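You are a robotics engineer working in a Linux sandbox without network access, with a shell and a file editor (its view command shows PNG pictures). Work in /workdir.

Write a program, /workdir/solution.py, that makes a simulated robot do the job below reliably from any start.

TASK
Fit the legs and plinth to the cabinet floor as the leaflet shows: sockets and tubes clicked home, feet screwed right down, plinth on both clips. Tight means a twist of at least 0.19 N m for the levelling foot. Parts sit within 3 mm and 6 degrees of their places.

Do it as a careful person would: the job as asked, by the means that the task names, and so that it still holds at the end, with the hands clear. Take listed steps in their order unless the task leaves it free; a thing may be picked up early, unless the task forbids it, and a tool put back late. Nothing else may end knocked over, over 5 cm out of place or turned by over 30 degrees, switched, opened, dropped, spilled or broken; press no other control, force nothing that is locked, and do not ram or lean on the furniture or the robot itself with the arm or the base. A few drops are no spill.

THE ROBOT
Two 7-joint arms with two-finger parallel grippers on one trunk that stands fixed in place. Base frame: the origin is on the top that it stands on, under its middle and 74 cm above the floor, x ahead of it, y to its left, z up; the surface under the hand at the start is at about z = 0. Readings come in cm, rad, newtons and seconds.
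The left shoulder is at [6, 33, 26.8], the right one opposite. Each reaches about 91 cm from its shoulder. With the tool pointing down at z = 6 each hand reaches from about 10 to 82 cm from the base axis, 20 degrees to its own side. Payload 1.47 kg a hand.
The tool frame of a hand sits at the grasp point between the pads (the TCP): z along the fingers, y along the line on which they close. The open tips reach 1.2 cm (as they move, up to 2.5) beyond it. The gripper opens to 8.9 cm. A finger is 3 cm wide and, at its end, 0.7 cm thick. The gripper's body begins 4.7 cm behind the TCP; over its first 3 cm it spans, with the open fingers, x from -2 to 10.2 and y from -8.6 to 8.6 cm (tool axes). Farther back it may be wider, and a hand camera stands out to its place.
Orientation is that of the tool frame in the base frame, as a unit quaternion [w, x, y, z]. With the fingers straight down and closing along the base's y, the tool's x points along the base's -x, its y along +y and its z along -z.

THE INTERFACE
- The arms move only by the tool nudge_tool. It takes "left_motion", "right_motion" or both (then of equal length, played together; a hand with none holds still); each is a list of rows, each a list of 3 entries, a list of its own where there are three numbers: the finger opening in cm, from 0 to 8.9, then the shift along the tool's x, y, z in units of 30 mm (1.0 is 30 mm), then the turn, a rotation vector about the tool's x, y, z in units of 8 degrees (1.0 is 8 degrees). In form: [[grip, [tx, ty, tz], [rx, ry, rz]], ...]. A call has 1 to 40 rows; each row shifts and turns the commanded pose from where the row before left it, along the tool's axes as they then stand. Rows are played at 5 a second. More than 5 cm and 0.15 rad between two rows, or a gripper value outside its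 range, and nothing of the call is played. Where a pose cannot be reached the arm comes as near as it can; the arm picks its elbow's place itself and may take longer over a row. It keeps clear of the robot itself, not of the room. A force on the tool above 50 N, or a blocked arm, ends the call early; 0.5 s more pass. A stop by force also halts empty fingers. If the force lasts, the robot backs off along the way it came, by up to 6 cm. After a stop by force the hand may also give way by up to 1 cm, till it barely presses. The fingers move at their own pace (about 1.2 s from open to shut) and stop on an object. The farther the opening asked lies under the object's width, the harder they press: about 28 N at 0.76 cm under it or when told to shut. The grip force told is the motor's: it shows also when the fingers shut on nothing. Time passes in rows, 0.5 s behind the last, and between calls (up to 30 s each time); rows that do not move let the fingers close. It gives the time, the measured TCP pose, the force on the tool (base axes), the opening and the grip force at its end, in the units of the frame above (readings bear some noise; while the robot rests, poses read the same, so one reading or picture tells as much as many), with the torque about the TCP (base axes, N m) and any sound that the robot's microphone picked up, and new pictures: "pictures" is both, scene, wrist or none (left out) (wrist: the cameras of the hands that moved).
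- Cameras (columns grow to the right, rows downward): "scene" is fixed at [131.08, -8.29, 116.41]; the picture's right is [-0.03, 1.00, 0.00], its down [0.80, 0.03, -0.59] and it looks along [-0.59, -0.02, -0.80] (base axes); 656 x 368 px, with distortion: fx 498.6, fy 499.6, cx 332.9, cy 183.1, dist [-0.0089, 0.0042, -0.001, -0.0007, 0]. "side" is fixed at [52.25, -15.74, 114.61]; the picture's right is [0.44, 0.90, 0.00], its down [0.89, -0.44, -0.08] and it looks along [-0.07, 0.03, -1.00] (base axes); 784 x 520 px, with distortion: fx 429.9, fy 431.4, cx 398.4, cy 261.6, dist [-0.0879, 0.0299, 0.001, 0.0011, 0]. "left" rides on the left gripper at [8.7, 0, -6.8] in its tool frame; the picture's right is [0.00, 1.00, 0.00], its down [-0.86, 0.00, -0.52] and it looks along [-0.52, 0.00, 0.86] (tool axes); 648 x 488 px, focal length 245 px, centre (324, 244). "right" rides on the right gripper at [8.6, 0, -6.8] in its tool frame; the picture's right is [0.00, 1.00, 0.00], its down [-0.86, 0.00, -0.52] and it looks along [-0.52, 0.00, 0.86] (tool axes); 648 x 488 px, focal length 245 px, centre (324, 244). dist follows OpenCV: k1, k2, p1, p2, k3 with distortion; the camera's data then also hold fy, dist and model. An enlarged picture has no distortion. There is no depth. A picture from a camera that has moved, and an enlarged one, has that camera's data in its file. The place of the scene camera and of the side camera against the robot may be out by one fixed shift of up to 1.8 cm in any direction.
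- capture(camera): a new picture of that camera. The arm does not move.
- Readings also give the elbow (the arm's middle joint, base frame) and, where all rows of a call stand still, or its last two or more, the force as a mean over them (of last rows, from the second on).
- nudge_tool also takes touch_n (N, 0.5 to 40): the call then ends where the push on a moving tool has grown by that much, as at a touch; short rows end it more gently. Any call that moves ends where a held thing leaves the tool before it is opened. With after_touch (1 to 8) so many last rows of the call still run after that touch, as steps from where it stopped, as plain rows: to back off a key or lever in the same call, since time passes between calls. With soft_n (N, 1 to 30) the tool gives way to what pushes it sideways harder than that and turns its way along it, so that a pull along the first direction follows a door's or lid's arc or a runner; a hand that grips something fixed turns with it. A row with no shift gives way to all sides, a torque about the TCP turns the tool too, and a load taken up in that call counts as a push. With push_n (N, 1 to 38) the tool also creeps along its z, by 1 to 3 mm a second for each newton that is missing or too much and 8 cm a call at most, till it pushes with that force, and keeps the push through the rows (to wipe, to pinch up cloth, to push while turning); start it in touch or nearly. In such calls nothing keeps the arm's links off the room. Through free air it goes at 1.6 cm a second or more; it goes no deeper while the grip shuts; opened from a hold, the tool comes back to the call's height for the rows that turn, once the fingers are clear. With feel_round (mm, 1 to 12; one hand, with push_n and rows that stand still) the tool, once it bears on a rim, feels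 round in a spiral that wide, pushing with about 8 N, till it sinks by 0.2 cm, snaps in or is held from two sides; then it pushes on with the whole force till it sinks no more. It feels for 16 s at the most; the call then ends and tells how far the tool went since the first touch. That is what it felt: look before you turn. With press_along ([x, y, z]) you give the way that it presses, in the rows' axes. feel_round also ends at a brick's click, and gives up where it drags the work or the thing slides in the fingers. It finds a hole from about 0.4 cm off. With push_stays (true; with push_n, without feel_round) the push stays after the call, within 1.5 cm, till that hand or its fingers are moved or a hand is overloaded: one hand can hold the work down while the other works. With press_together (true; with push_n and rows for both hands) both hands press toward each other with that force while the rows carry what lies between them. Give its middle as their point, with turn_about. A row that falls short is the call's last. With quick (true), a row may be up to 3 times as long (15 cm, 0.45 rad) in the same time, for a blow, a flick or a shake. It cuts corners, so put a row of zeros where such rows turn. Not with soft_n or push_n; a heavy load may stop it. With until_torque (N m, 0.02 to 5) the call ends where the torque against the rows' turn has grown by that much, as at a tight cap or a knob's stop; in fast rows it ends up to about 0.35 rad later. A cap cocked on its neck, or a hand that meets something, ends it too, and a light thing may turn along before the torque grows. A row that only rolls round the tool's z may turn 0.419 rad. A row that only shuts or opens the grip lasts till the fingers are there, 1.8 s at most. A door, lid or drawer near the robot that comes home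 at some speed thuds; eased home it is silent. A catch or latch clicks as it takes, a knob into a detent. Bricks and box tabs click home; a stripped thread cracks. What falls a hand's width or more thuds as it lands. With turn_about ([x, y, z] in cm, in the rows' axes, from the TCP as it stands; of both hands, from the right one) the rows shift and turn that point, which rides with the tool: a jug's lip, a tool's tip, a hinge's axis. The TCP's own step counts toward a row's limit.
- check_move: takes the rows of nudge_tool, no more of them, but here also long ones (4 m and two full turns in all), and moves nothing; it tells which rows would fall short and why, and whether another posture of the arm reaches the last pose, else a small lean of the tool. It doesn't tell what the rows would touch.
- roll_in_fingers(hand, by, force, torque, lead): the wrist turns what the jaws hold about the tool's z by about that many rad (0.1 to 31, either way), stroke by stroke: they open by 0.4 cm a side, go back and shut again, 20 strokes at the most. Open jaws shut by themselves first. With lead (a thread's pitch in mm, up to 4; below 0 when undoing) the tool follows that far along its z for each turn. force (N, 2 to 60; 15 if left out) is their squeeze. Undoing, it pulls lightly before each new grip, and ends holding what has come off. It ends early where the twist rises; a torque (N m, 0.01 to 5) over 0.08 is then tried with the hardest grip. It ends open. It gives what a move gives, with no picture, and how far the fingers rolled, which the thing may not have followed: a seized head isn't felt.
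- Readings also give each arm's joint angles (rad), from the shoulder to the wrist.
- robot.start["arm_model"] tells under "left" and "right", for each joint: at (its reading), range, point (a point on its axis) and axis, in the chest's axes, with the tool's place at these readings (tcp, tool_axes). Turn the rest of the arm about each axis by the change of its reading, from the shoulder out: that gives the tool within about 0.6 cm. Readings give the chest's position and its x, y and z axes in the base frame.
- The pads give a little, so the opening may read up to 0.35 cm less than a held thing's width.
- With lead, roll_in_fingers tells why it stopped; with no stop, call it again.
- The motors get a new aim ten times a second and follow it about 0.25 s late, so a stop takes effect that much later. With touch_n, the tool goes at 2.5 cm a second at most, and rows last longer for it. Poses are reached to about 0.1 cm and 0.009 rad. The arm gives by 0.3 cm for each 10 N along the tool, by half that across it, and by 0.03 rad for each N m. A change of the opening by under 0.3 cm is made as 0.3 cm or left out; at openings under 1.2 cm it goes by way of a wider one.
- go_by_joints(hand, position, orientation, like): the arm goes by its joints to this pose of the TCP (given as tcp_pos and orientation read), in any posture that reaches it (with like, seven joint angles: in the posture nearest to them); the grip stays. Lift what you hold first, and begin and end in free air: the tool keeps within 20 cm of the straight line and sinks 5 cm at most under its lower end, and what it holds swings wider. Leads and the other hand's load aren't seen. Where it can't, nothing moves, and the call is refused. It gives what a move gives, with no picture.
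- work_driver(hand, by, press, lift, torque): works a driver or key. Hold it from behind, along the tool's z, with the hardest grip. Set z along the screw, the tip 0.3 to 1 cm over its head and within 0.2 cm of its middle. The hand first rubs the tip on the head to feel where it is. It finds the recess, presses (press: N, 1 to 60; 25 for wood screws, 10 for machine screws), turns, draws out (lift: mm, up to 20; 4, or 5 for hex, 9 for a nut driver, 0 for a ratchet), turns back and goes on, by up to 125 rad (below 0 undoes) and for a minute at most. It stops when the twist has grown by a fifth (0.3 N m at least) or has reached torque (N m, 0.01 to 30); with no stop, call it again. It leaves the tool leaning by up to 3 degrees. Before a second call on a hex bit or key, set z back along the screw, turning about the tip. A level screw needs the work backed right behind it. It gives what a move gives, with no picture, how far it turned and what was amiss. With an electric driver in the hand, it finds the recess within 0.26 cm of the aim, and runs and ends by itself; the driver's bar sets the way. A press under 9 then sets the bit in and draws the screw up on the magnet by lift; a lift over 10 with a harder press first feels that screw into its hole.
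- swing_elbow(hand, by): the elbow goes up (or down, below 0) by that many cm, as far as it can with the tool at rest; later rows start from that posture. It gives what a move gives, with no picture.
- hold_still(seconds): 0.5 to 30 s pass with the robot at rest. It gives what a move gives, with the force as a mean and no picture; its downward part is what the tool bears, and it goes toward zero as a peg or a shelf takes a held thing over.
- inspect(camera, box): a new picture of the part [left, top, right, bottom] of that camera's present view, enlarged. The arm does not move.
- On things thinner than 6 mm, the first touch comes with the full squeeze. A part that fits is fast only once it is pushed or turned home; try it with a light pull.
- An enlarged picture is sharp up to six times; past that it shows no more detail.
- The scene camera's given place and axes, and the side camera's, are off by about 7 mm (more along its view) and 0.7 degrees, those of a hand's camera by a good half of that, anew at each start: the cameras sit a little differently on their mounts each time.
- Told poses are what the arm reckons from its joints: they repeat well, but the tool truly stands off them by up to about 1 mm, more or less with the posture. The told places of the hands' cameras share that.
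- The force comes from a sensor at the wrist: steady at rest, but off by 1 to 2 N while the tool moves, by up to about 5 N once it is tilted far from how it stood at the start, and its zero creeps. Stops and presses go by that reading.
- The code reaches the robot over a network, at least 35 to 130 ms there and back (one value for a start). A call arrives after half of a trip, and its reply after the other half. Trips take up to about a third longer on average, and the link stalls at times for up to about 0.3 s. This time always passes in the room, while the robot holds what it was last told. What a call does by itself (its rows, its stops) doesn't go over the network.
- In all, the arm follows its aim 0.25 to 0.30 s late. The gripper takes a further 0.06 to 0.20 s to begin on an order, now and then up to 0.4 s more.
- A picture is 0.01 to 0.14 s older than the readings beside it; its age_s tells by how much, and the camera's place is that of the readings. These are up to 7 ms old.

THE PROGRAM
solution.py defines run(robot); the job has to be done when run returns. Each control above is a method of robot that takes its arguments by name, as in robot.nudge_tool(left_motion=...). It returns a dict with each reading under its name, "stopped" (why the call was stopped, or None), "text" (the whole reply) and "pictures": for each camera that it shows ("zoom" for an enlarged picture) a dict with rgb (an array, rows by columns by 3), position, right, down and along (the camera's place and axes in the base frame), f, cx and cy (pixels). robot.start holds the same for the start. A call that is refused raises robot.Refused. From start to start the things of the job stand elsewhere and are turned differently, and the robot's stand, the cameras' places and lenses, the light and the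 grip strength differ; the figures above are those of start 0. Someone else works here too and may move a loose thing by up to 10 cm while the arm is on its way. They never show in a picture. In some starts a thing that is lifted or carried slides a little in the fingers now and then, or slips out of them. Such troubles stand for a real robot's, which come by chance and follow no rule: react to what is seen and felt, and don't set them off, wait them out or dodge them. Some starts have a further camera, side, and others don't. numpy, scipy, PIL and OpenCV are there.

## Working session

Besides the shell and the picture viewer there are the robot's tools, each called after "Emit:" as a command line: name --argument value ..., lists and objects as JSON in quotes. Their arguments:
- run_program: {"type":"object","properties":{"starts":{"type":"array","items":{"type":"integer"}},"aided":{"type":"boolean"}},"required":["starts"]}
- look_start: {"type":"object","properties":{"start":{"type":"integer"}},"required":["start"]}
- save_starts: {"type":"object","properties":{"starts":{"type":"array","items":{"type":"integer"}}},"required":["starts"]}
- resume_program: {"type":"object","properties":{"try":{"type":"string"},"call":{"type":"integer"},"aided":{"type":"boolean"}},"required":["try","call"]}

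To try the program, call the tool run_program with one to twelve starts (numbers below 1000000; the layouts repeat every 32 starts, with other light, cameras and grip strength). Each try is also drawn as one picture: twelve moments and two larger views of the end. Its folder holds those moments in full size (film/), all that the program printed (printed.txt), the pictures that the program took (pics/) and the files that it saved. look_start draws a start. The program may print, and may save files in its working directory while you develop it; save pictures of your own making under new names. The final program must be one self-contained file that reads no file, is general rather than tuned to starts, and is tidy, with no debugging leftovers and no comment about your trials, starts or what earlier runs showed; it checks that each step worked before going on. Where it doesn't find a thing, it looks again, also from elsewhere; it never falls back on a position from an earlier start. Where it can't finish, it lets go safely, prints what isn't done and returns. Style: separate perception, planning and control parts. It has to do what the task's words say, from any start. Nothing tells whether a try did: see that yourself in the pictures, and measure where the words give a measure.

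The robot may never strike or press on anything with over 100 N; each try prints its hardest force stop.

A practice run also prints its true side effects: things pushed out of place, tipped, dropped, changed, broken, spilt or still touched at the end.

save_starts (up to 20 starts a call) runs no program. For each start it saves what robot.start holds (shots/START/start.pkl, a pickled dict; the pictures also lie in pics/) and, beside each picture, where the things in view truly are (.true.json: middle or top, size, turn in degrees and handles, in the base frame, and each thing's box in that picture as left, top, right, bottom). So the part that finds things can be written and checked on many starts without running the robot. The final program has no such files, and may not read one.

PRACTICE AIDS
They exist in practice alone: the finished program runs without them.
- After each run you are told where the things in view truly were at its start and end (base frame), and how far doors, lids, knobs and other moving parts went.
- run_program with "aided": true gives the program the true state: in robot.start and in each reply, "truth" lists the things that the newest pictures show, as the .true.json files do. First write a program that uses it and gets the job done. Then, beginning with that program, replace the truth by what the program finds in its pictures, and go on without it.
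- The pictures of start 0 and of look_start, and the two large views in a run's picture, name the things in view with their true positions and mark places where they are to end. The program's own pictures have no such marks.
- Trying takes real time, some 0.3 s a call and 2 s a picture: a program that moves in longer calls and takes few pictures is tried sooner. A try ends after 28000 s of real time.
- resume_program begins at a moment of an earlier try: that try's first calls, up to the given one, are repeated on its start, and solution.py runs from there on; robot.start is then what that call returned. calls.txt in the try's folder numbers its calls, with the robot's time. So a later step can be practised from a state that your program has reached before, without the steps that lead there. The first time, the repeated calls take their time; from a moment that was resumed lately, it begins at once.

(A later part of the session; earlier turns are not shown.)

```bash
cd /workdir && ls && wc -l src/*.py && cat src/p1_base.py
```

```text
an0.py
build.py
dev.py
dims.py
ed.py
fake.py
mont.py
pics
runs
shots
show.py
solution.py
src
st.py
start0
t1.py
t2.py
tmp
    46 src/dbg.py
    36 src/e1.py
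    38 src/e2.py
    24 src/e3.py
    31 src/e4.py
    39 src/e5.py
    47 src/e6.py
    34 src/kin0.py
    45 src/kin1.py
    53 src/lib0.py
   335 src/p1_base.py
   168 src/p2a.py
   117 src/p2b.py
   120 src/p2c.py
   156 src/p3a.py
   129 src/p3b.py
   134 src/p4a.py
   392 src/p4b.py
  1944 total
"""Fit four legs and a plinth to a cabinet floor with a two-armed robot.

The file has four parts: the shapes of the things, perception, planning and control.
Lengths are in cm, angles in rad; a pose is a 4 x 4 matrix in the base frame.
"""
import itertools
from dataclasses import dataclass, field
from functools import cached_property, lru_cache

import cv2
import numpy as np
from scipy import ndimage
from scipy.optimize import least_squares
from scipy.spatial.transform import Rotation

# ======================================================================================
# Geometry and the shapes of the things
# ======================================================================================

X, Y, Z = np.eye(3)
HANDS = ("left", "right")
rad = np.radians


class Setback(Exception):
    """A step did not work out; the message says what was seen or felt."""


def unit(v):
    return v / (np.linalg.norm(v, axis=-1, keepdims=True) + 1e-12)


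def pose(position=(0, 0, 0), rotation=np.eye(3)):
    position, rotation = np.asarray(position, float), np.asarray(rotation, float)
    T = np.zeros(np.broadcast_shapes(position.shape[:-1], rotation.shape[:-2]) + (4, 4))
    T[..., :3, :3], T[..., :3, 3], T[..., 3, 3] = rotation, position, 1
    return T


def turn(axis, angle):
    """The pose (or poses, for many angles) that turns about an axis through the origin."""
    angle = np.asarray(angle, float)[..., None, None]
    K = np.cross(np.eye(3), axis)
    return pose(rotation=np.eye(3) + np.sin(angle) * K + (1 - np.cos(angle)) * (K @ K))


def inverse(T):
    Rt = np.swapaxes(T[..., :3, :3], -1, -2)
    return pose(-(Rt @ T[..., :3, 3:])[..., 0], Rt)


def apply(T, points):
    points = np.asarray(points, float)
    if points.ndim == 1:
        return T[..., :3, :3] @ points + T[..., :3, 3]
    return points @ np.swapaxes(T[..., :3, :3], -1, -2) + T[..., None, :3, 3]


def raised(T, height):
    return pose(np.multiply.outer(height, Z)) @ T


def rotation_between(A, B):
    """The rotation vector from pose A to pose B, in A's axes."""
    return Rotation.from_matrix(A[:3, :3].T @ B[:3, :3]).as_rotvec()


def distance(A, B):
    return np.linalg.norm(A[..., :3, 3] - B[..., :3, 3], axis=-1)


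def lean(T):
    """The angle between a pose's z axis and the upright."""
    return np.arccos(np.clip(T[..., 2, 2], -1, 1))


def heading(T):
    return np.arctan2(T[..., 1, 0], T[..., 0, 0])


DOWN = turn(Y, np.pi)


def grid(xs, ys, zs):
    return np.stack(np.meshgrid(xs, ys, zs), axis=-1).reshape(-1, 3).astype(float)


def spaced(low, high, spacing):
    """The middles of equal steps from low to high, each at most `spacing` long."""
    count = int(abs(high - low) / spacing) + 1
    return low + (np.arange(count) + 0.5) * (high - low) / count


@dataclass(frozen=True)
class Prism:
    """An upright box or, if round, an upright cylinder, perhaps with a bore of the given radius."""
    x: tuple
    y: tuple
    z: tuple
    round: bool = False
    bore: float = 0.0
    chamfer: float = 0.0    # by how much the bore widens at its top

    @cached_property
    def centre(self):
        return np.mean([self.x, self.y, self.z], axis=1)

    @cached_property
    def half(self):
        return np.ptp([self.x, self.y, self.z], axis=1) / 2

    @cached_property
    def vertices(self):
        if self.round:
            return np.vstack([self.rim(self.half[0] / 3)[0] + z * Z for z in self.z])
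        return grid(self.x, self.y, self.z)

    @lru_cache(maxsize=None)
    def rim(self, spacing, inset=0.0):
        """Points round the outline at z = 0, and the outline's direction at each."""
        half = np.maximum(self.half - inset, 0.01) * (1, 1, 0)
        if self.round:
            frames = turn(Z, spaced(0, 2 * np.pi, min(spacing / half[0], 2)))
            points, along = frames[:, :3, 0] * half[0], frames[:, :3, 1]
        else:
            sides = [(step * way + side * half * (1 - way), way) for way in (X, Y) for side in (-1, 1)
                     for step in spaced(-half @ way, half @ way, spacing)]
            points, along = np.swapaxes(sides, 0, 1)
        return points + self.centre * (1, 1, 0), along

    def surface(self, spacing, inset=0.0):
        """Points on the side walls, about `spacing` apart."""
        reach = max(self.half[2] - max(inset, 0), 0)
        heights = self.centre[2] + np.linspace(-reach, reach, int(2 * reach / spacing + 1.7))
        return np.vstack([self.rim(spacing, inset)[0] + z * Z for z in heights])

    def edges(self, eye, spacing):
        """Points on the edges as seen from the eye, hidden ones too, and their directions."""
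        points, along = self.rim(spacing)
        lines = [(points + z * Z, along) for z in self.z]
        if self.bore:
            points, along = self.rim(spacing, self.half[0] - self.bore)
            lines += [(points + z * Z, along) for z in (self.z[0], self.z[1] - self.chamfer)]
        if self.chamfer:
            points, along = self.rim(spacing, self.half[0] - self.bore - self.chamfer)
            lines += [(points + self.z[1] * Z, along)]
        corners = grid(self.x, self.y, [0])
        if self.round:
            sight = (eye - self.centre) * (1, 1, 0)
            aside = np.arccos(min(self.half[0] / np.linalg.norm(sight), 1))
            corners = self.centre * (1, 1, 0) + apply(turn(Z, [-aside, aside]), unit(sight) * self.half[0])
        upright = (corners[:, None] + np.outer(spaced(*self.z, spacing), Z)).reshape(-1, 3)
        return [np.vstack(column) for column in zip(*lines, (upright, 0 * upright + Z))]

    def depth(self, points, hollow=False):
        """Signed distance of points from the surface; the bore counts only if `hollow`."""
        x, y, z = np.moveaxis(np.abs(points - self.centre), -1, 0)
        if self.round:
            radius = np.sqrt(x * x + y * y)
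            side = radius - self.half[0]
            if hollow and self.bore:
                widening = np.clip(points[..., 2] - self.z[1] + self.chamfer, 0, self.chamfer)
                side = np.maximum(side, self.bore + widening - radius)
        else:
            side = corner_distance(x - self.half[0], y - self.half[1])
        return corner_distance(side, z - self.half[2])


def corner_distance(a, b):
    return np.where((a > 0) & (b > 0), np.sqrt(a * a + b * b), np.maximum(a, b))


def cylinder(radius, low, high, at=(0, 0), bore=0.0, chamfer=0.0):
    return Prism(*((middle - radius, middle + radius) for middle in at), (low, high), True, bore, chamfer)


def block(length, width, low, high):
    return Prism((-length / 2, length / 2), (-width / 2, width / 2), (low, high))


@dataclass(frozen=True, eq=False)
class Shape:
    """A kind of thing. Its z axis is upright once it is fitted, with z = 0 at its lowest point."""
    name: str
    pieces: tuple
    colour: str = ""
    holds: tuple = ()       # pinches, best first: (piece, height on the axis, distance from the fingertips)
    symmetry: int = 1       # equal turns about z; 0 for a round thing
    rests: tuple = (0,)     # the leans, about x and in degrees, in which it can lie
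    band: tuple = (0.3, 11)  # the heights at which it stands out from the table

    @cached_property
    def vertices(self):
        return np.vstack([p.vertices for p in self.pieces])

    @cached_property
    def centre(self):
        return (self.vertices.min(axis=0) + self.vertices.max(axis=0)) / 2

    @cached_property
    def reach(self):
        return np.linalg.norm(self.vertices - self.centre, axis=1).max()

    @cached_property
    def skin(self):
        corners = [p.vertices for p in self.pieces if not p.round]
        return np.vstack(corners + [p.surface(max(1.2, self.reach / 7)) for p in self.pieces])

    def depth(self, points, hollow=False):
        """Signed distance of points (in the shape's own frame) from its surface."""
        return np.min([piece.depth(points, hollow) for piece in self.pieces], axis=0)

    def lying(self, rest):
        """The pose in which it lies on the table with that lean, its middle over the origin."""
        T = turn(X, rad(rest)) @ pose(-self.centre)
        return raised(T, -apply(T, self.vertices)[:, 2].min())


@dataclass(eq=False)
class Thing:
    shape: Shape
    pose: np.ndarray
    fitted: bool = False

    @property
    def centre(self):
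        return apply(self.pose, self.shape.centre)

    def depth(self, points, hollow=False):
        return self.shape.depth(apply(inverse(self.pose), points), hollow)


PANEL_TOP = 1.8
STATIONS = np.array([(10, 6), (-10, 6), (10, -9), (-10, -9)], float)    # the first two face the plinth
PEGS = np.array([(1.4, 1.4), (-1.4, 1.4), (-1.4, -1.4), (1.4, -1.4)])
HOLES = np.c_[(STATIONS[:, None] + PEGS).reshape(-1, 2), np.full(16, PANEL_TOP)]
HOLE_RADIUS = 0.43
RACK_FLOOR = 0.4
PIN_OUT, EYE_OUT = 4.25, 1.89     # from the leg's axis to the clip's pin, and on to the plinth's middle

SOCKET = Shape("socket", (cylinder(2.06, 1.39, 4.1, bore=1.66, chamfer=0.18), block(4.95, 4.95, 0.98, 1.39),
                          *(cylinder(0.4, 0, 0.98, tuple(at)) for at in PEGS)),
               "dark", ((0, 3.1, 1.3), (0, 3.5, 0.9), (0, 3.7, 0.5)), 4, (0, 100, 180))
TUBE = Shape("tube", (cylinder(1.555, 0, 10.4, bore=1.2),),
             "dark", tuple((0, height, depth) for depth in (1.4, 0.2, -0.3) for height in (7.8, 6.5, 9, 5.2)), 0, (0, 90))
CLIP = Shape("clip", (cylinder(2.07, 0, 1.57, bore=1.66), Prism((-0.58, 0.58), (1.9, 4.82), (0, 1.5)),
                      cylinder(0.4, 1.5, 3.45, (0, PIN_OUT))),
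             "grey", ((0, 1.3, 0.55), (0, 1.3, 0.1)), 1, (0, 160))
FOOT = Shape("foot", (cylinder(2.79, 4.3, 4.9), cylinder(1.68, 1.54, 4.3), cylinder(1.12, 0, 1.54)),
             "dark", ((0, 4.6, 1.2), (0, 4.6, 0.6)), 0, (0, 68, 180))
PLINTH = Shape("plinth", (block(29.8, 1.6, 0, 14.2), *(cylinder(0.85, 5, 6, (x, -EYE_OUT), 0.47) for x in (-10, 10))),
               "white", ((0, 12.4, 1.8),), band=(13.2, 14.2))
PANEL = Shape("panel", (block(30, 27, 0, PANEL_TOP), block(33.4, 30.4, 0, 1.4)))
LEAFLET = Shape("leaflet", (Prism((-21, 21), (0, 1), (0, 30)), Prism((-20.6, 20.6), (1, 6), (12, 26))),
                "any", rests=(-30,), band=(0.3, 5))
MAST = Shape("mast", (cylinder(6.5, 0, 14), Prism((-30, 4), (-4.5, 4.5), (0, 110))))
COLUMN = Shape("column", (cylinder(6.6, 0, 26),))

HOLE_GROUP = Shape("holes", tuple(cylinder(HOLE_RADIUS, -0.01, 0, tuple(at)) for at in PEGS))

# In the panel's frame: the part of the table that is searched, and what lies beyond its far end.
BENCH = (-66, -26), (62, 62)
BEYOND = Shape("room", (Prism((-90, -62), (-70, 70), (0, 100)),))
UNSEEN = Shape("unseen things", (Prism((30, 120), (-90, 90), (0, 27)),))


@dataclass(frozen=True)
class Seat:
    """Heights of a part's lowest point as it is fitted."""
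    mouth: float    # where it begins to enter
    rest: float     # how far it sinks without force
    home: float

    @property
    def stroke(self):
        return self.mouth + 3 - self.rest


SEATS = {SOCKET: Seat(1.8, 1.0, 0.9), TUBE: Seat(5.0, 2.5, 2.4), CLIP: Seat(12.8, 5.3, 5.0),
         FOOT: Seat(12.8, 12.3, 11.4), PLINTH: Seat(3.8, 1.8, 1.8)}      # in the leaflet's order
THREAD_PITCH = 0.3
TIGHT = 0.28        # N m

FULL_OPEN = 8.9


def tip_reach(gap):
    """How far the fingertips reach beyond the TCP: the fingers swing on parallel links."""
    return np.sqrt(5.5 ** 2 - (3.55 - (FULL_OPEN - gap) / 2) ** 2) - 3.0


@lru_cache(maxsize=None)
def finger_pieces(gap):
    tip, pieces = tip_reach(gap), []
    for side in (-1, 1):
        face, pad, back = side * (gap / 2 + np.array([0, 0.7, 1.35]))
        pieces += [Prism((-1.5, 1.5), (face, pad), (tip - 4.1, tip)),
                   Prism((-0.8, 0.8), (pad, back), (tip - 4.3, tip - 0.85))]
    return pieces


def knuckle_balls(gap):
    tip = tip_reach(gap)
    links = [(-0.7, 1.2, -4.7, 1.0), (0.7, 1.2, -4.7, 1.0), (0, 2.4, -6.1, 1.35), (0, 3.3, -7.8, 1.3)]
    return np.array([(x, side * (gap / 2 + y), tip + z, r) for side in (-1, 1) for x, y, z, r in links])


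PALM = Prism((-2.5, 2.5), (-5.2, 5.2), (-9, -4.7))

# Balls (x, y, z, radius) that wrap the robot with some room to spare.
PALM_BALLS = np.array(
    [(x, y, -5.9, 1.3) for x in (-1.2, 1.2) for y in (-4.2, -2.1, 0, 2.1, 4.2)]
    + [(0, y, -8.2, 3.0) for y in (-2.8, 0, 2.8)]
    + [(0, -1.8, -12, 3.7), (0, 1.8, -12, 3.7), (0, 0, -16.5, 5.0), (-4, 0, -10, 2.8),
       (4.6, 0, -11.6, 1.8), (6.8, 0, -10, 1.8), (9.3, 0, -8, 2.9)])
UPPER_ARM_BALLS = np.array([(0, -8.5, 10, 5), (0, 0, 13, 6), (0, 0, 21, 6.5)])
FOREARM_BALLS = np.array([(0, -7, 0, 7), (0, 7, 0, 7), (-7.75, 0, 8, 7), (-7.75, 0, 16, 6), (-7.75, 0, 23, 6.5)])
WRIST_BALLS = np.array([(0, -5.5, 0, 5.8), (0, 3.5, 0, 5.8), (-7.6, 0, -3, 6), (-7.6, 0, 3, 5.3)])


def as_balls(points):
    return np.c_[points, np.zeros(len(points))]


@lru_cache(maxsize=None)
def hand_balls(gap):
    points = np.vstack([(*p.vertices, *p.surface(1.3)) for p in finger_pieces(gap)])
    return np.vstack([as_balls(points), knuckle_balls(gap), PALM_BALLS])


def carry(T, balls):
    """Balls given in the frame T (or a stack of frames), in the base frame."""
    centres = apply(T, balls[:, :3])
    return np.concatenate([centres, np.broadcast_to(balls[:, 3:], centres.shape[:-1] + (1,))], axis=-1)
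```

```bash
cd /workdir && cat src/p4a.py src/p4b.py src/dbg.py
```

```text
# ======================================================================================
# Control
# ======================================================================================

STILL = [0.0, 0.0, 0.0]
PARKING = {"left": pose([28, 52, 36]) @ turn(Z, rad(220)) @ DOWN, "right": pose([38, -42, 38]) @ turn(Z, rad(165)) @ DOWN}


class Arm:
    """One arm with its gripper and camera. `readings` is shared with the other arm."""

    def __init__(self, robot, hand, readings):
        self.robot, self.hand, self.readings = robot, hand, readings
        self.kinematics = Kinematics(readings["arm_model"][hand], np.array(readings["chest position"]))
        self.parked = self.kinematics.solve(PARKING[hand][None])[0][0]
        self.first_view = View(readings["pictures"][hand], None, self.gap, None)
        self.camera = Camera(inverse(self.tool) @ self.first_view.told)
        self.asked_gap = FULL_OPEN
        self.load, self.held, self.width = None, None, 0.0     # the thing held, its pose in the tool frame, its width

    @property
    def tool(self):
        quaternion = np.roll(self.readings[f"{self.hand}_orientation"], -1)
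        return pose(self.readings[f"{self.hand}_tcp_pos"], Rotation.from_quat(quaternion).as_matrix())

    @property
    def joints(self):
        return np.array(self.readings[f"{self.hand}_joint angles"])

    @property
    def gap(self):
        return round(float(np.clip(self.readings[f"{self.hand}_finger_gap"], 0, FULL_OPEN)), 1)

    def outline(self):
        """The balls round the hand and what it holds, in the tool frame."""
        load = [as_balls(apply(self.held, self.load.shape.skin))] if self.load else []
        return np.vstack(load + [hand_balls(self.gap)])

    def body(self, joints):
        """The balls round the whole arm in a posture."""
        hand = np.vstack([(0, -4, 0, 3), (0, 4, 0, 3), knuckle_balls(FULL_OPEN), PALM_BALLS[-10:]])
        return np.vstack([*self.kinematics.balls(joints), carry(self.kinematics.frames(joints)[-1], hand)])

    def call(self, control, **arguments):
        try:
            reply = getattr(self.robot, control)(**arguments)
        except self.robot.Refused as refusal:
            raise Setback(f"the robot refused {control}: {refusal}") from refusal
        self.readings.update(reply)
        DBG.call(self, control, arguments, reply)  #DBG
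        if self.load:
            self.load.pose = self.tool @ self.held
            if self.gap < self.width - 0.55:
                name, self.load = self.load.shape.name, None
                raise Setback(f"the {name} has left the fingers")
        return reply

    def play(self, rows, **options):
        return self.call("nudge_tool", **{f"{self.hand}_motion": rows}, **options)

    def is_at(self, goal, within):
        return distance(self.tool, goal) < within and np.linalg.norm(rotation_between(self.tool, goal)) < within / 5

    def move(self, goal, step=2.0, touch=None):
        """Go straight to a tool pose. With `touch`, stop at that force and tell whether it was met."""
        start = self.tool
        shift, spin = apply(inverse(start), goal[:3, 3]), rotation_between(start, goal)
        count = min(int(max(np.linalg.norm(shift) / step, np.linalg.norm(spin) / 0.1)) + 1, 40)
        rows = [[self.asked_gap, (Rotation.from_rotvec(-spin * n / count).apply(shift) / count / 3).tolist(),
                 (np.degrees(spin) / count / 8).tolist()] for n in range(count)]
        stopped = self.play(rows, **({"touch_n": touch} if touch else {}))["stopped"]
        if "left the tool" in (stopped or "") and not self.load:    # the fingertips came off a rim
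            return self.move(goal, step, touch)
        if not (touch and stopped) and not self.is_at(goal, 1.5):
            raise Setback(f"the {self.hand} hand fell short of its goal ({stopped or 'out of reach'})")
        return bool(stopped)

    def settle(self, goal):
        """Go straight to a tool pose, and correct what the arm falls short of it."""
        for _ in range(3):
            if not self.is_at(goal, 0.04):
                self.move(goal)

    def swing(self, joints):
        goal = self.kinematics.frames(joints)[-1]
        reply = self.call("go_by_joints", hand=self.hand, position=goal[:3, 3].tolist(), like=joints.tolist(),
                          orientation=np.roll(Rotation.from_matrix(goal[:3, :3]).as_quat(), 1).tolist())
        if not self.is_at(goal, 1.0):
            self.wait(1.0)
            raise Setback(f"the {self.hand} arm stopped on its way ({reply['stopped']})")

    def wait(self, seconds):
        self.call("hold_still", seconds=seconds)

    def set_gap(self, gap):
        gap = float(min(gap, FULL_OPEN))
        if abs(gap - self.asked_gap) > 0.05:
            detour = [[gap - 0.7 * np.sign(gap - 5), STILL, STILL]] * (abs(gap - self.asked_gap) < 0.35)
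            self.asked_gap = gap
            self.play(detour + [[gap, STILL, STILL]])

    def grasp(self, thing, held, width):
        self.set_gap(max(width - 1.0, 0) if width > 2.5 else 0)
        if not -0.5 < self.gap - width < 0.25:
            raise Setback(f"the fingers shut to {self.gap} cm on the {thing.shape.name}")
        self.load, self.held, self.width = thing, held, width

    def release(self):
        self.load = None
        self.set_gap(self.width + 0.8)

    def push(self, force, **options):
        """Push straight down with this force; gives the robot's report."""
        down = (-self.tool[2, :3]).tolist()
        return self.play([[self.asked_gap, STILL, STILL]] * 10, push_n=force, press_along=down, **options)["text"]

    def roll(self, angle, **options):
        count = int(abs(angle) / 0.4) + 1
        return self.play([[self.asked_gap, STILL, [0.0, 0.0, float(np.degrees(angle)) / count / 8]]] * count, **options)

    def look(self, other, points=None):
        """A view from the hand's camera, enlarged round the points if some are given."""
        if points is None:
            picture = self.call("capture", camera=self.hand)["pictures"][self.hand]
        else:
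            lens, local = self.first_view, apply(inverse(self.tool @ self.camera.told @ self.camera.error), points)
            pixels = local[:, :2] / np.maximum(local[:, 2:], 1) * lens.focal + lens.middle
            box = np.r_[np.clip(pixels.min(axis=0) - 25, 0, lens.size - 60), np.clip(pixels.max(axis=0) + 25, 60, lens.size)]
            picture = self.call("inspect", camera=self.hand, box=box.astype(int).tolist())["pictures"]["zoom"]
        arms = np.vstack([other.body(other.joints), self.kinematics.balls(self.joints)[0]])
        return DBG.view(View(picture, self.camera, self.gap, arms), self, picture)  #DBG
        return View(picture, self.camera, self.gap, arms)


class Fitter:
    """Does the job step by step, and keeps track of where the things are."""

    def __init__(self, robot):
        readings = dict(robot.start)
        self.arms = {hand: Arm(robot, hand, readings) for hand in HANDS}
        self.things = [Thing(MAST, pose()), Thing(UNSEEN, pose())]
        self.things += [Thing(COLUMN, pose(arm.kinematics.shoulder * (1, 1, 0))) for arm in self.arms.values()]
        self.panels = {}        # the panel's pose as each arm reckons it
        self.missing = [SOCKET, TUBE, FOOT] * 4 + [CLIP] * 2
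        self.placed = {}        # (shape, station) -> the thing that was put there
        self.doubted = []       # things that may not be where they were last seen
        self.to_do = [(shape, station) for shape in SEATS for station in range({CLIP: 2, PLINTH: 1}.get(shape, 4))]

    # ---- getting about

    def other(self, arm):
        return next(other for other in self.arms.values() if other is not arm)

    def without(self, *things):
        return [thing for thing in self.things if thing not in things]

    def loose(self, shapes=SEATS):
        return [thing for thing in self.without(*self.placed.values()) if thing.shape in shapes]

    def space(self, arm, *ignored):
        """The arm's room once the other arm is parked."""
        other = self.other(arm)
        return Space(arm.kinematics, self.without(arm.load, *ignored), other.body(other.parked))

    def travel(self, arm, joints):
        other = self.other(arm)
        space = Space(arm.kinematics, self.without(arm.load), other.body(other.joints))
        route = space.route(arm.joints, joints, arm.outline())
        if route is None:
            raise Setback(f"the {arm.hand} arm has no clear way")
        for posture in route:
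            arm.swing(posture)

    def park(self, arm):
        if not arm.is_at(PARKING[arm.hand], 1.0):
            self.travel(arm, arm.parked)

    def go_to(self, arm, tool):
        joints, reachable = arm.kinematics.solve(tool[None], spare=0.02)
        if not reachable[0]:
            raise Setback(f"the {arm.hand} arm cannot reach its goal")
        self.travel(arm, joints[0])

    def go_over(self, arm, thing, gap, height):
        """Bring the hand upright over a thing's axis, its fingertips `height` above the thing's top."""
        arm.set_gap(gap)
        top = thing.pose @ pose((2 * thing.shape.centre[2] + tip_reach(gap) + height) * Z)
        tools = top @ turn(Z, rad(np.arange(0, 360, 15))) @ DOWN
        number, joints = nearest_posture(self.space(arm), arm.joints, tools, hand_balls(gap))
        self.travel(arm, joints)
        return tools[number]

    # ---- finding things

    def tour(self, arm, target, count, span=42.0, aside=0, detail=None):
        """Views of a target from several sides; with `detail`, enlarged ones of those points as well."""
        postures = viewpoints(self.space(arm), arm.camera.told, arm.joints, target, count, span, aside)
        views, other = [], self.other(arm)
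        if postures:
            self.park(other)
        for joints in postures:
            if self.space(arm).route(arm.joints, joints, arm.outline()) is not None:
                self.travel(arm, joints)
                arm.set_gap(FULL_OPEN)
                views += [arm.look(other)] + ([] if detail is None else [arm.look(other, detail)])
        return views

    def find_panel(self):
        """A first, rough pose of the panel, which may be out by half a turn."""
        arm, other = self.arms["right"], self.arms["left"]
        for each in (arm, other):
            each.move(raised(each.tool, max(33 - each.tool[2, 3], 0)), step=3.0)
        self.park(other)
        for x, y, z, yaw in ((45, -5, 40, 50), (45, -5, 33, 140), (40, 15, 36, 180), (48, -28, 36, 180)):
            self.go_to(arm, pose([x, y, z]) @ turn(Z, rad(yaw)) @ DOWN @ turn(Y, rad(18)))
            if match := match_holes(arm.look(other)):
                return match[0]
        raise Setback("the cabinet floor was not found")

    def survey(self):
        """Calibrate both cameras on the panel's holes, then find everything on the table."""
        panel, views = self.find_panel(), {}
        for hand, zones in (("right", ((-25, 22, 3), (-33, -3, 5))), ("left", ((32, 3, 4),))):
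            arm, holes = self.arms[hand], apply(panel, HOLES)
            views[hand] = self.tour(arm, holes.mean(axis=0), 4, aside=20, detail=holes)
            panel = calibrate(arm.camera, views[hand], heading(panel))
            if not self.panels:
                panel = face_plinth_side(panel, views[hand])
                self.things += [Thing(PANEL, panel), Thing(BEYOND, panel)]
            for x, y, count in zones:
                views[hand] += self.tour(arm, apply(panel, [x, y, PANEL_TOP]), count)
            self.panels[hand] = calibrate(arm.camera, views[hand], heading(panel))
        self.find_fixtures([view for view in views["right"] + views["left"] if view.is_wide])

    def find_fixtures(self, views):
        """Find the leaflet and the plinth, looking from more places until both are seen, then the parts."""
        panel, arm = self.panels["right"], self.arms["right"]
        unseen = [thing for thing in self.things if thing.shape is UNSEEN]
        for shape, floor in ((LEAFLET, 0.0), (PLINTH, RACK_FLOOR)):
            for x, y in ((-20, 30), (-38, 0), (5, 30), (None, None)):
                found = Survey(views, panel, *BENCH).find([shape], self.without(*unseen), [floor])
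                if found or x is None:
                    break
                views += self.tour(arm, apply(panel, [x, y, 0]), 3, span=46.0)
            if not found:
                raise Setback(f"the {shape.name} was not found")
            self.things += found
        self.things = self.without(*unseen)
        self.note_parts(Survey(views, panel, *BENCH), [0.0])

    def note_parts(self, survey, floors):
        survey.allow_for(thing for thing in self.things if thing.shape in (MAST, COLUMN, LEAFLET, PLINTH))
        for thing in survey.find(self.missing, self.things, floors):
            self.things.append(thing)
            self.missing.remove(thing.shape)
        DBG.world(self)  #DBG

    def search(self, middle, radius=18.0):
        """Look round a place, and find anew all the small loose parts that are there."""
        arm = min(self.arms.values(), key=lambda arm: abs(np.linalg.norm((middle - arm.kinematics.shoulder)[:2]) - 38))
        views = self.tour(arm, middle * (1, 1, 0), 5, span=32.0)
        if len(views) < 4:
            views += self.tour(self.other(arm), middle * (1, 1, 0), 4)
        for thing in self.loose((SOCKET, TUBE, CLIP, FOOT)):
            if np.abs(thing.centre - middle)[:2].max() < radius:
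                self.forget(thing)
        reach = np.full(2, radius + 8)
        self.note_parts(Survey(views, pose(middle * (1, 1, 0)), -reach, reach), [0.0, PANEL_TOP])

    def forget(self, thing):
        self.things.remove(thing)
        self.missing.append(thing.shape)

    def search_widely(self, shape):
        for x, y in ((-30, -3), (28, -3), (-25, 20), (0, 0), (25, 20), (-48, 5), (0, 25)):
            if not self.loose([shape]):
                self.search(apply(self.panels["right"], [x, y, 0]))
        if not self.loose([shape]):
            raise Setback(f"no loose {shape.name} was found")

    # ---- moving parts

    def place_of(self, shape, station, hand, height):
        at = (0, STATIONS[0, 1] + PIN_OUT + EYE_OUT) if shape is PLINTH else STATIONS[station]
        return self.panels[hand] @ pose([*at, height])

    def spaces(self, thing):
        return {hand: self.space(arm, thing) for hand, arm in self.arms.items()}

    def take(self, thing, transfer):
        """Look at the thing from just above it, then pick it up."""
        arm = self.arms[transfer.hand]
        DBG.say("take", thing.shape.name, thing.centre.round(1), transfer.hand, transfer.dbg, np.degrees([tilt(transfer.start @ transfer.grasp), tilt(transfer.target @ transfer.grasp)]).round())  #DBG
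        self.park(self.other(arm))
        arm.set_gap(transfer.opening)
        self.go_to(arm, backed_off(transfer.start @ transfer.grasp))
        view = arm.look(self.other(arm))
        seen, share = fit_resting(Thing(thing.shape, transfer.start), [view], self.without(thing), 0.6)
< truncated 34 characters >(thing.shape, transfer.start), seen, share, self.without(thing))  #DBG
        self.doubted = [near for near in self.loose() if np.linalg.norm(near.centre - thing.centre) < 22
                        and has_gone(near, view, self.without(near))]
        if self.doubted or share < 0.4:
            self.doubted = self.doubted or [thing]
            raise Setback(f"a {self.doubted[0].shape.name} is not where it was")
        thing.pose, tool = seen.pose, seen.pose @ transfer.grasp
        if room_to_take(self.space(arm, thing), tool[None], transfer.width)[1][0] < 0.03:
            raise Setback(f"the {thing.shape.name} has to be taken another way")
        self.doubted = [thing]
        try:
            arm.move(backed_off(tool, BACK_OFF - 0.5))
            if arm.move(tool, step=0.5, touch=6) and distance(arm.tool, tool) > 0.25:
                raise Setback(f"the fingers met something on their way to the {thing.shape.name}")
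            arm.grasp(thing, inverse(transfer.grasp), transfer.width)
        except Setback:
            arm.set_gap(transfer.opening)
            arm.move(backed_off(tool))
            raise
        arm.move(backed_off(tool), step=1.2)
        return arm

    def sight(self, arm, target, mate):
        """See how the part sits in the fingers and where its mate is; gives the corrected target."""
        part, others = arm.load, self.without(arm.load)
        shown = [part] + [mate] * bool(mate)
        view = arm.look(self.other(arm), np.vstack([apply(thing.pose, thing.shape.vertices) for thing in shown]))
        seen, share = fit_held(part, arm.tool, view, others)
        DBG.fit("held", view, part, seen, share, others, arm.tool)  #DBG
        if share > 1.3:
            part.pose, arm.held = seen.pose, inverse(arm.tool) @ seen.pose
        if mate:
            seen, share = fit_edges(mate, [view], self.without(mate, *self.of(PANEL)), freedoms_of(mate.shape, (X, Y)), 0.25)
            DBG.fit("mate", view, mate, seen, share, self.without(mate, *self.of(PANEL)), arm.tool)  #DBG
            if share > 0.4:
                target = pose(seen.centre - mate.centre) @ target
        return target

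    def of(self, shape):
        return [thing for thing in self.things if thing.shape is shape]

    def insert(self, arm, target, seat, mate):
        """Lower the held part into its seat; `target` is its pose where it comes to rest."""
        def height():
            return arm.load.pose[2, 3]

        entered = seat.rest + min(0.5 * (seat.mouth - seat.rest), 0.5)
        self.go_to(arm, raised(target, seat.stroke) @ inverse(arm.held))
        for _ in range(3):
            aim = self.sight(arm, target, mate)
            tool = nearest_alike(arm.load, aim) @ inverse(arm.held)
            arm.settle(raised(tool, seat.mouth + 0.5 - seat.rest))
            touched = arm.move(raised(tool, max(seat.mouth - 1.0 - seat.rest, -0.1)), step=0.15, touch=4)
            DBG.say(" enter", round(height(), 2), touched)  #DBG
            if height() > max(seat.mouth - 0.7, entered):
                arm.push(10, feel_round=4)
                tool = raised(arm.tool, seat.rest - height())
            if entered < height() < seat.mouth - 0.3:
                arm.move(tool, step=0.4, touch=10)
            DBG.say(" in", round(height(), 2), arm.readings[arm.hand + "_contact_force"])  #DBG
            if height() < entered:
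                return
            arm.move(raised(arm.tool, seat.rest + seat.stroke - height()), step=1.0)
        raise Setback(f"the {arm.load.shape.name} does not go into its place")

    def let_go(self, arm):
        """Open the fingers and lift them clear of the part."""
        top = apply(arm.load.pose, arm.load.shape.vertices)[:, 2].max()
        if arm.load.shape is CLIP and top > SEATS[CLIP].home + 2:
            top = SEATS[CLIP].mouth
        arm.release()
        lowest = carry(arm.tool, hand_balls(arm.gap))[:, 2].min()
        arm.move(backed_off(arm.tool, max(top + 1.5 - lowest, 2.0)))

    def set_down(self, arm, target):
        self.go_to(arm, raised(target, 3.0) @ inverse(arm.held))
        tool = nearest_alike(arm.load, self.sight(arm, target, None)) @ inverse(arm.held)
        arm.move(raised(tool, 0.6))
        arm.move(raised(tool, -0.1), step=0.15, touch=3)
        self.let_go(arm)
        self.doubted = []

    def make_way(self, parts):
        """Set one of the parts down where it is easier to take or, failing that, what is in their way."""
        def nearness(thing):
            return min(np.linalg.norm(thing.centre - part.centre) for part in parts)

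        for thing in sorted(self.loose((SOCKET, TUBE, CLIP, FOOT)), key=nearness):
            spots = free_spots(self.panels["right"], self.without(thing))
            if nearness(thing) < 14 and (transfer := plan_staging(self.spaces(thing), thing, spots)):
                return self.set_down(self.take(thing, transfer), transfer.target)
        self.doubted = parts[:1]
        raise Setback(f"no {parts[0].shape.name} can be taken where it lies")

    def bring(self, shape, station):
        """Fetch a part and put it loosely into its place."""
        seat = SEATS[shape]
        targets = look_alikes(shape, self.place_of(shape, station, "right", seat.rest))
        self.search_widely(shape)
        for _ in range(4):
            plans = [(thing, transfer) for thing in self.loose([shape])
                     if (transfer := plan_transfer(self.spaces(thing), thing, targets, seat.stroke))]
            if plans:
                break
            self.make_way(self.loose([shape]))
        else:
            raise Setback(f"no way was found to bring a {shape.name} to its place")
        thing, transfer = max(plans, key=lambda plan: plan[1].merit)
        arm = self.take(thing, transfer)
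        own = self.panels[arm.hand] @ inverse(self.panels["right"])
        mate = {SOCKET: Thing(HOLE_GROUP, self.place_of(shape, station, arm.hand, PANEL_TOP)), PLINTH: None,
                TUBE: self.placed.get((SOCKET, station))}.get(shape, self.placed.get((TUBE, station)))
        for (kind, number), fitted in self.placed.items():
            fitted.pose[:2, 3] = self.place_of(kind, number, arm.hand, 0)[:2, 3]
        self.insert(arm, own @ transfer.target, seat, mate)
        self.placed[shape, station], self.doubted = thing, []
        self.let_go(arm)
        thing.pose = self.place_of(shape, station, arm.hand, seat.rest)
        self.last_arm = arm

    # ---- fastening

    def click_home(self, arm, thing):
        """Press on a socket's or tube's rim with the fingertips until it snaps in."""
        wall = thing.shape.pieces[0]
        tool = self.go_over(arm, thing, round(wall.half[0] + wall.bore - 0.8, 1), 1.0)
        arm.move(raised(tool, -1.6), step=0.3, touch=4)
        z0 = arm.tool[2, 3]  #DBG
        snapped = any("snap" in arm.push(force, soft_n=2) for force in (30, 38, 38))
        DBG.say(" press", snapped, round(z0 - tool[2, 3], 2), round(arm.tool[2, 3] - tool[2, 3], 2), arm.readings[arm.hand + "_contact_force"], (arm.tool - tool)[:2, 3].round(2))  #DBG
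        arm.move(raised(tool, 2.0))
        if not snapped:
            raise Setback(f"the {thing.shape.name} did not click")

    def screw_down(self, arm, foot):
        """Run the foot down its thread in long strokes, then tighten it."""
        width, seat = 2 * FOOT.pieces[0].half[0], SEATS[FOOT]
        tool = self.go_over(arm, foot, width + 1.0, 1.0)
        arm.move(raised(tool, -2.4), step=0.5, touch=6)
        to_turn = 2 * np.pi * ((foot.pose[2, 3] - seat.home) / THREAD_PITCH - 0.45)
        while to_turn > 0.1:
            way = arm.kinematics.signs[6]
            arm.set_gap(width + 1.0)
            arm.roll(-2.7 - way * arm.joints[6])
            arm.settle(pose([*tool[:2, 3], arm.tool[2, 3]]) @ turn(Z, heading(arm.tool) + np.pi) @ DOWN)
            arm.set_gap(width - 1.0)
            stopped = arm.roll(min(to_turn, 5.4), push_n=4, until_torque=0.2)["stopped"]
            DBG.say(" stroke", (arm.tool - tool)[:3, 3].round(2), arm.joints[6], arm.readings[arm.hand + "_torque"], arm.readings[arm.hand + "_contact_force"], stopped)  #DBG
            to_turn = 0 if stopped else to_turn - 5.4
        foot.pose[2, 3] = seat.home
        arm.set_gap(width + 1.0)
        arm.roll(-1.5 - arm.kinematics.signs[6] * arm.joints[6])
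        reply = arm.call("roll_in_fingers", hand=arm.hand, by=25, force=20, torque=TIGHT, lead=10 * THREAD_PITCH)
        DBG.say(" roll", (arm.tool - tool)[:3, 3].round(2), reply["stopped"], reply["text"][-45:])  #DBG
        arm.asked_gap = width + 1.2
        arm.move(raised(arm.tool, 5.0))
        if "torque asked" not in (reply["stopped"] or ""):
            raise Setback("the foot did not come tight")

    def check_seated(self, arm, thing, station):
        """Look whether a part sits where it belongs."""
        goal = Thing(thing.shape, self.place_of(thing.shape, station, arm.hand, SEATS[thing.shape].home))
        view = arm.look(self.other(arm), apply(goal.pose, goal.shape.vertices))
        freedoms = freedoms_of(thing.shape, (X, Y, Z), (Z,) * bool(thing.shape.symmetry))
        seen, share = fit_edges(goal, [view], self.without(thing), freedoms, 0.6)
        DBG.fit("seat", view, goal, seen, share, self.without(thing))  #DBG
        thing.pose = goal.pose

    def fit(self, shape, station):
        if (shape, station) not in self.placed:
            self.bring(shape, station)
        thing = self.placed[shape, station]
        if shape in (SOCKET, TUBE):
            self.click_home(self.last_arm, thing)
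        elif shape is FOOT:
            self.screw_down(self.last_arm, thing)
        self.check_seated(self.last_arm, thing, station)

    # ---- the whole job

    def recover(self):
        """After a setback: put down what is held, and look again for what may have moved."""
        for arm in self.arms.values():
            if arm.load:
                raise NotImplementedError
        while self.doubted:
            thing = self.doubted.pop()
            if thing in self.things:
                self.forget(thing)
                self.search(thing.centre)

    def next_step(self):
        """The next step in the leaflet's order; stations far from the parts come first."""
        shape = self.to_do[0][0]
        parts = [thing.pose for thing in self.loose([shape])]
        return max((step for step in self.to_do if step[0] is shape),
                   key=lambda step: sum(distance(self.place_of(*step, "right", 0), part) for part in parts))

    def work(self):
        DBG.resume(self)  #DBG
        self.survey()
        while self.to_do:
            DBG.checkpoint(self)  #DBG
            step = self.next_step()
            for attempts_left in range(5, -1, -1):
                try:
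                    self.recover()
                    self.fit(*step)
                    break
                except Setback as setback:
                    if not attempts_left:
                        raise
                    print(f"Trying again: {setback}.")
            self.to_do.remove(step)


def run(robot):
    fitter = Fitter(robot)
    try:
        fitter.work()
    except Setback as setback:
        print(f"Giving up: {setback}.")
    finally:  #DBG
        DBG.end(fitter)  #DBG
    for arm in fitter.arms.values():
        fitter.park(arm)


import pickle, os, sys, time, builtins
class Debug:
    def __init__(s): s.n=0; s.views=[]; s.fits=[]; s.t=0; s.truth=None; s.f=None; s.notes=[]; s.tiles=[]
    def say(s,*a):
        if s.f is None: s.f=open('dbg.txt','w')
        builtins.print('%d t%.0f'%(s.n,s.t),*a,file=s.f,flush=True)
    def call(s,arm,control,k,r):
        s.n+=1; s.t=r.get('t',s.t)
        if r.get('truth'): s.truth=r['truth']
        if control in('capture','inspect'): return
        ex=[l for l in r['text'].split('\n') if not l.startswith(('left_','right_','left j','right j','t:','chest','stopped'))]
        if ex or (r['stopped'] and not('touch_n' in k and 'as much as was asked' in r['stopped'])): s.say('   >',control,(r['stopped'] or '').split('; the commanded')[0].split('hand): ')[-1][:200],' | '.join(ex)[:300])
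        if control=='go_by_joints' and np.abs(arm.joints-k['like']).max()>.35: s.say('   > DEV',np.round(k['like'],2),arm.joints)
    def view(s,v,arm,P):
        v.index=len(s.views); s.views.append(dict(P={k:x for k,x in P.items() if k!='rgb'},jpg=cv2.imencode('.jpg',P['rgb'],[cv2.IMWRITE_JPEG_QUALITY,97,cv2.IMWRITE_JPEG_SAMPLING_FACTOR,cv2.IMWRITE_JPEG_SAMPLING_FACTOR_444])[1],hand=arm.hand,gap=v.gap,arms=v.arms,tool=arm.tool,joints=arm.joints,truth=s.truth,call=s.n)); return v
    def pack(s,T): return [(t.shape.name,t.pose.copy()) for t in T]
    def near(s,t):
        c=[x for x in s.truth or [] if t.shape.name in x['name'].replace('plinth clip','clip') and 'centre' in x]
        if not c: return ''
        x=min(c,key=lambda x:np.linalg.norm(x['centre']-t.centre)); return 'true%s tilt %s'%((x['centre']-t.centre).round(2),x['tilt'])
    def fit(s,tag,v,a,b,share,others,tool=None):
        R=np.eye(3) if tool is None else tool[:3,:3]
        s.fits.append(dict(tag=tag,view=v.index,a=s.pack([a])[0],b=s.pack([b])[0],share=share,others=s.pack(others)))
        s.say(' ',tag,'#%d'%(len(s.fits)-1),'%.2f'%share,((b.centre-a.centre)@R).round(2),np.degrees(a.pose[:3,:3]@rotation_between(a.pose,b.pose)@R).round(1),s.near(b))
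    def world(s,F): s.say('world',len(F.loose()),'missing',[m.name for m in F.missing],'views',len(s.views))
    def state(s,F):
        return dict(things=s.pack(F.things),panels=F.panels,missing=[m.name for m in F.missing],placed={(k[0].name,k[1]):F.things.index(t) for k,t in F.placed.items()},to_do=[(a.name,b) for a,b in F.to_do],cams={h:vars(a.camera) for h,a in F.arms.items()},gaps={h:a.asked_gap for h,a in F.arms.items()})
    def checkpoint(s,F):
        s.say('CHECKPOINT',F.to_do[0][0].name); s.__dict__.setdefault('cps',{})[s.n]=pickle.loads(pickle.dumps(s.state(F)))
    def resume(s,F):
        if F.arms['left'].readings['t']<5: return
        d,n=open('/workdir/tmp/resume.txt').read().split(); st=pickle.load(open('/workdir/runs/%s/dbg.pkl'%d,'rb'))['cps'][int(n)]; s.n=int(n)
        s.restore(F,st); F.survey=lambda:None
    def restore(s,F,st):
        SH={x.name:x for x in globals().values() if isinstance(x,Shape)}
        F.things=[Thing(SH[a],b) for a,b in st['things']]; F.panels=st['panels']; F.missing=[SH[m] for m in st['missing']]
        F.placed={(SH[k[0]],k[1]):F.things[i] for k,i in st['placed'].items()}; F.to_do=[(SH[a],b) for a,b in st['to_do']]
        for h,a in F.arms.items(): vars(a.camera).update(st['cams'][h]); a.asked_gap=st['gaps'][h]
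    def end(s,F):
        s.say('END'); pickle.dump(dict(views=s.views,fits=s.fits,cps=s.__dict__.get('cps',{}),end=s.state(F)),open('dbg.pkl','wb'))
DBG=Debug()
def print(*a):
    DBG.say(*a)
    if not str(a[0]).startswith(('cal','   found')): builtins.print(*a)
```

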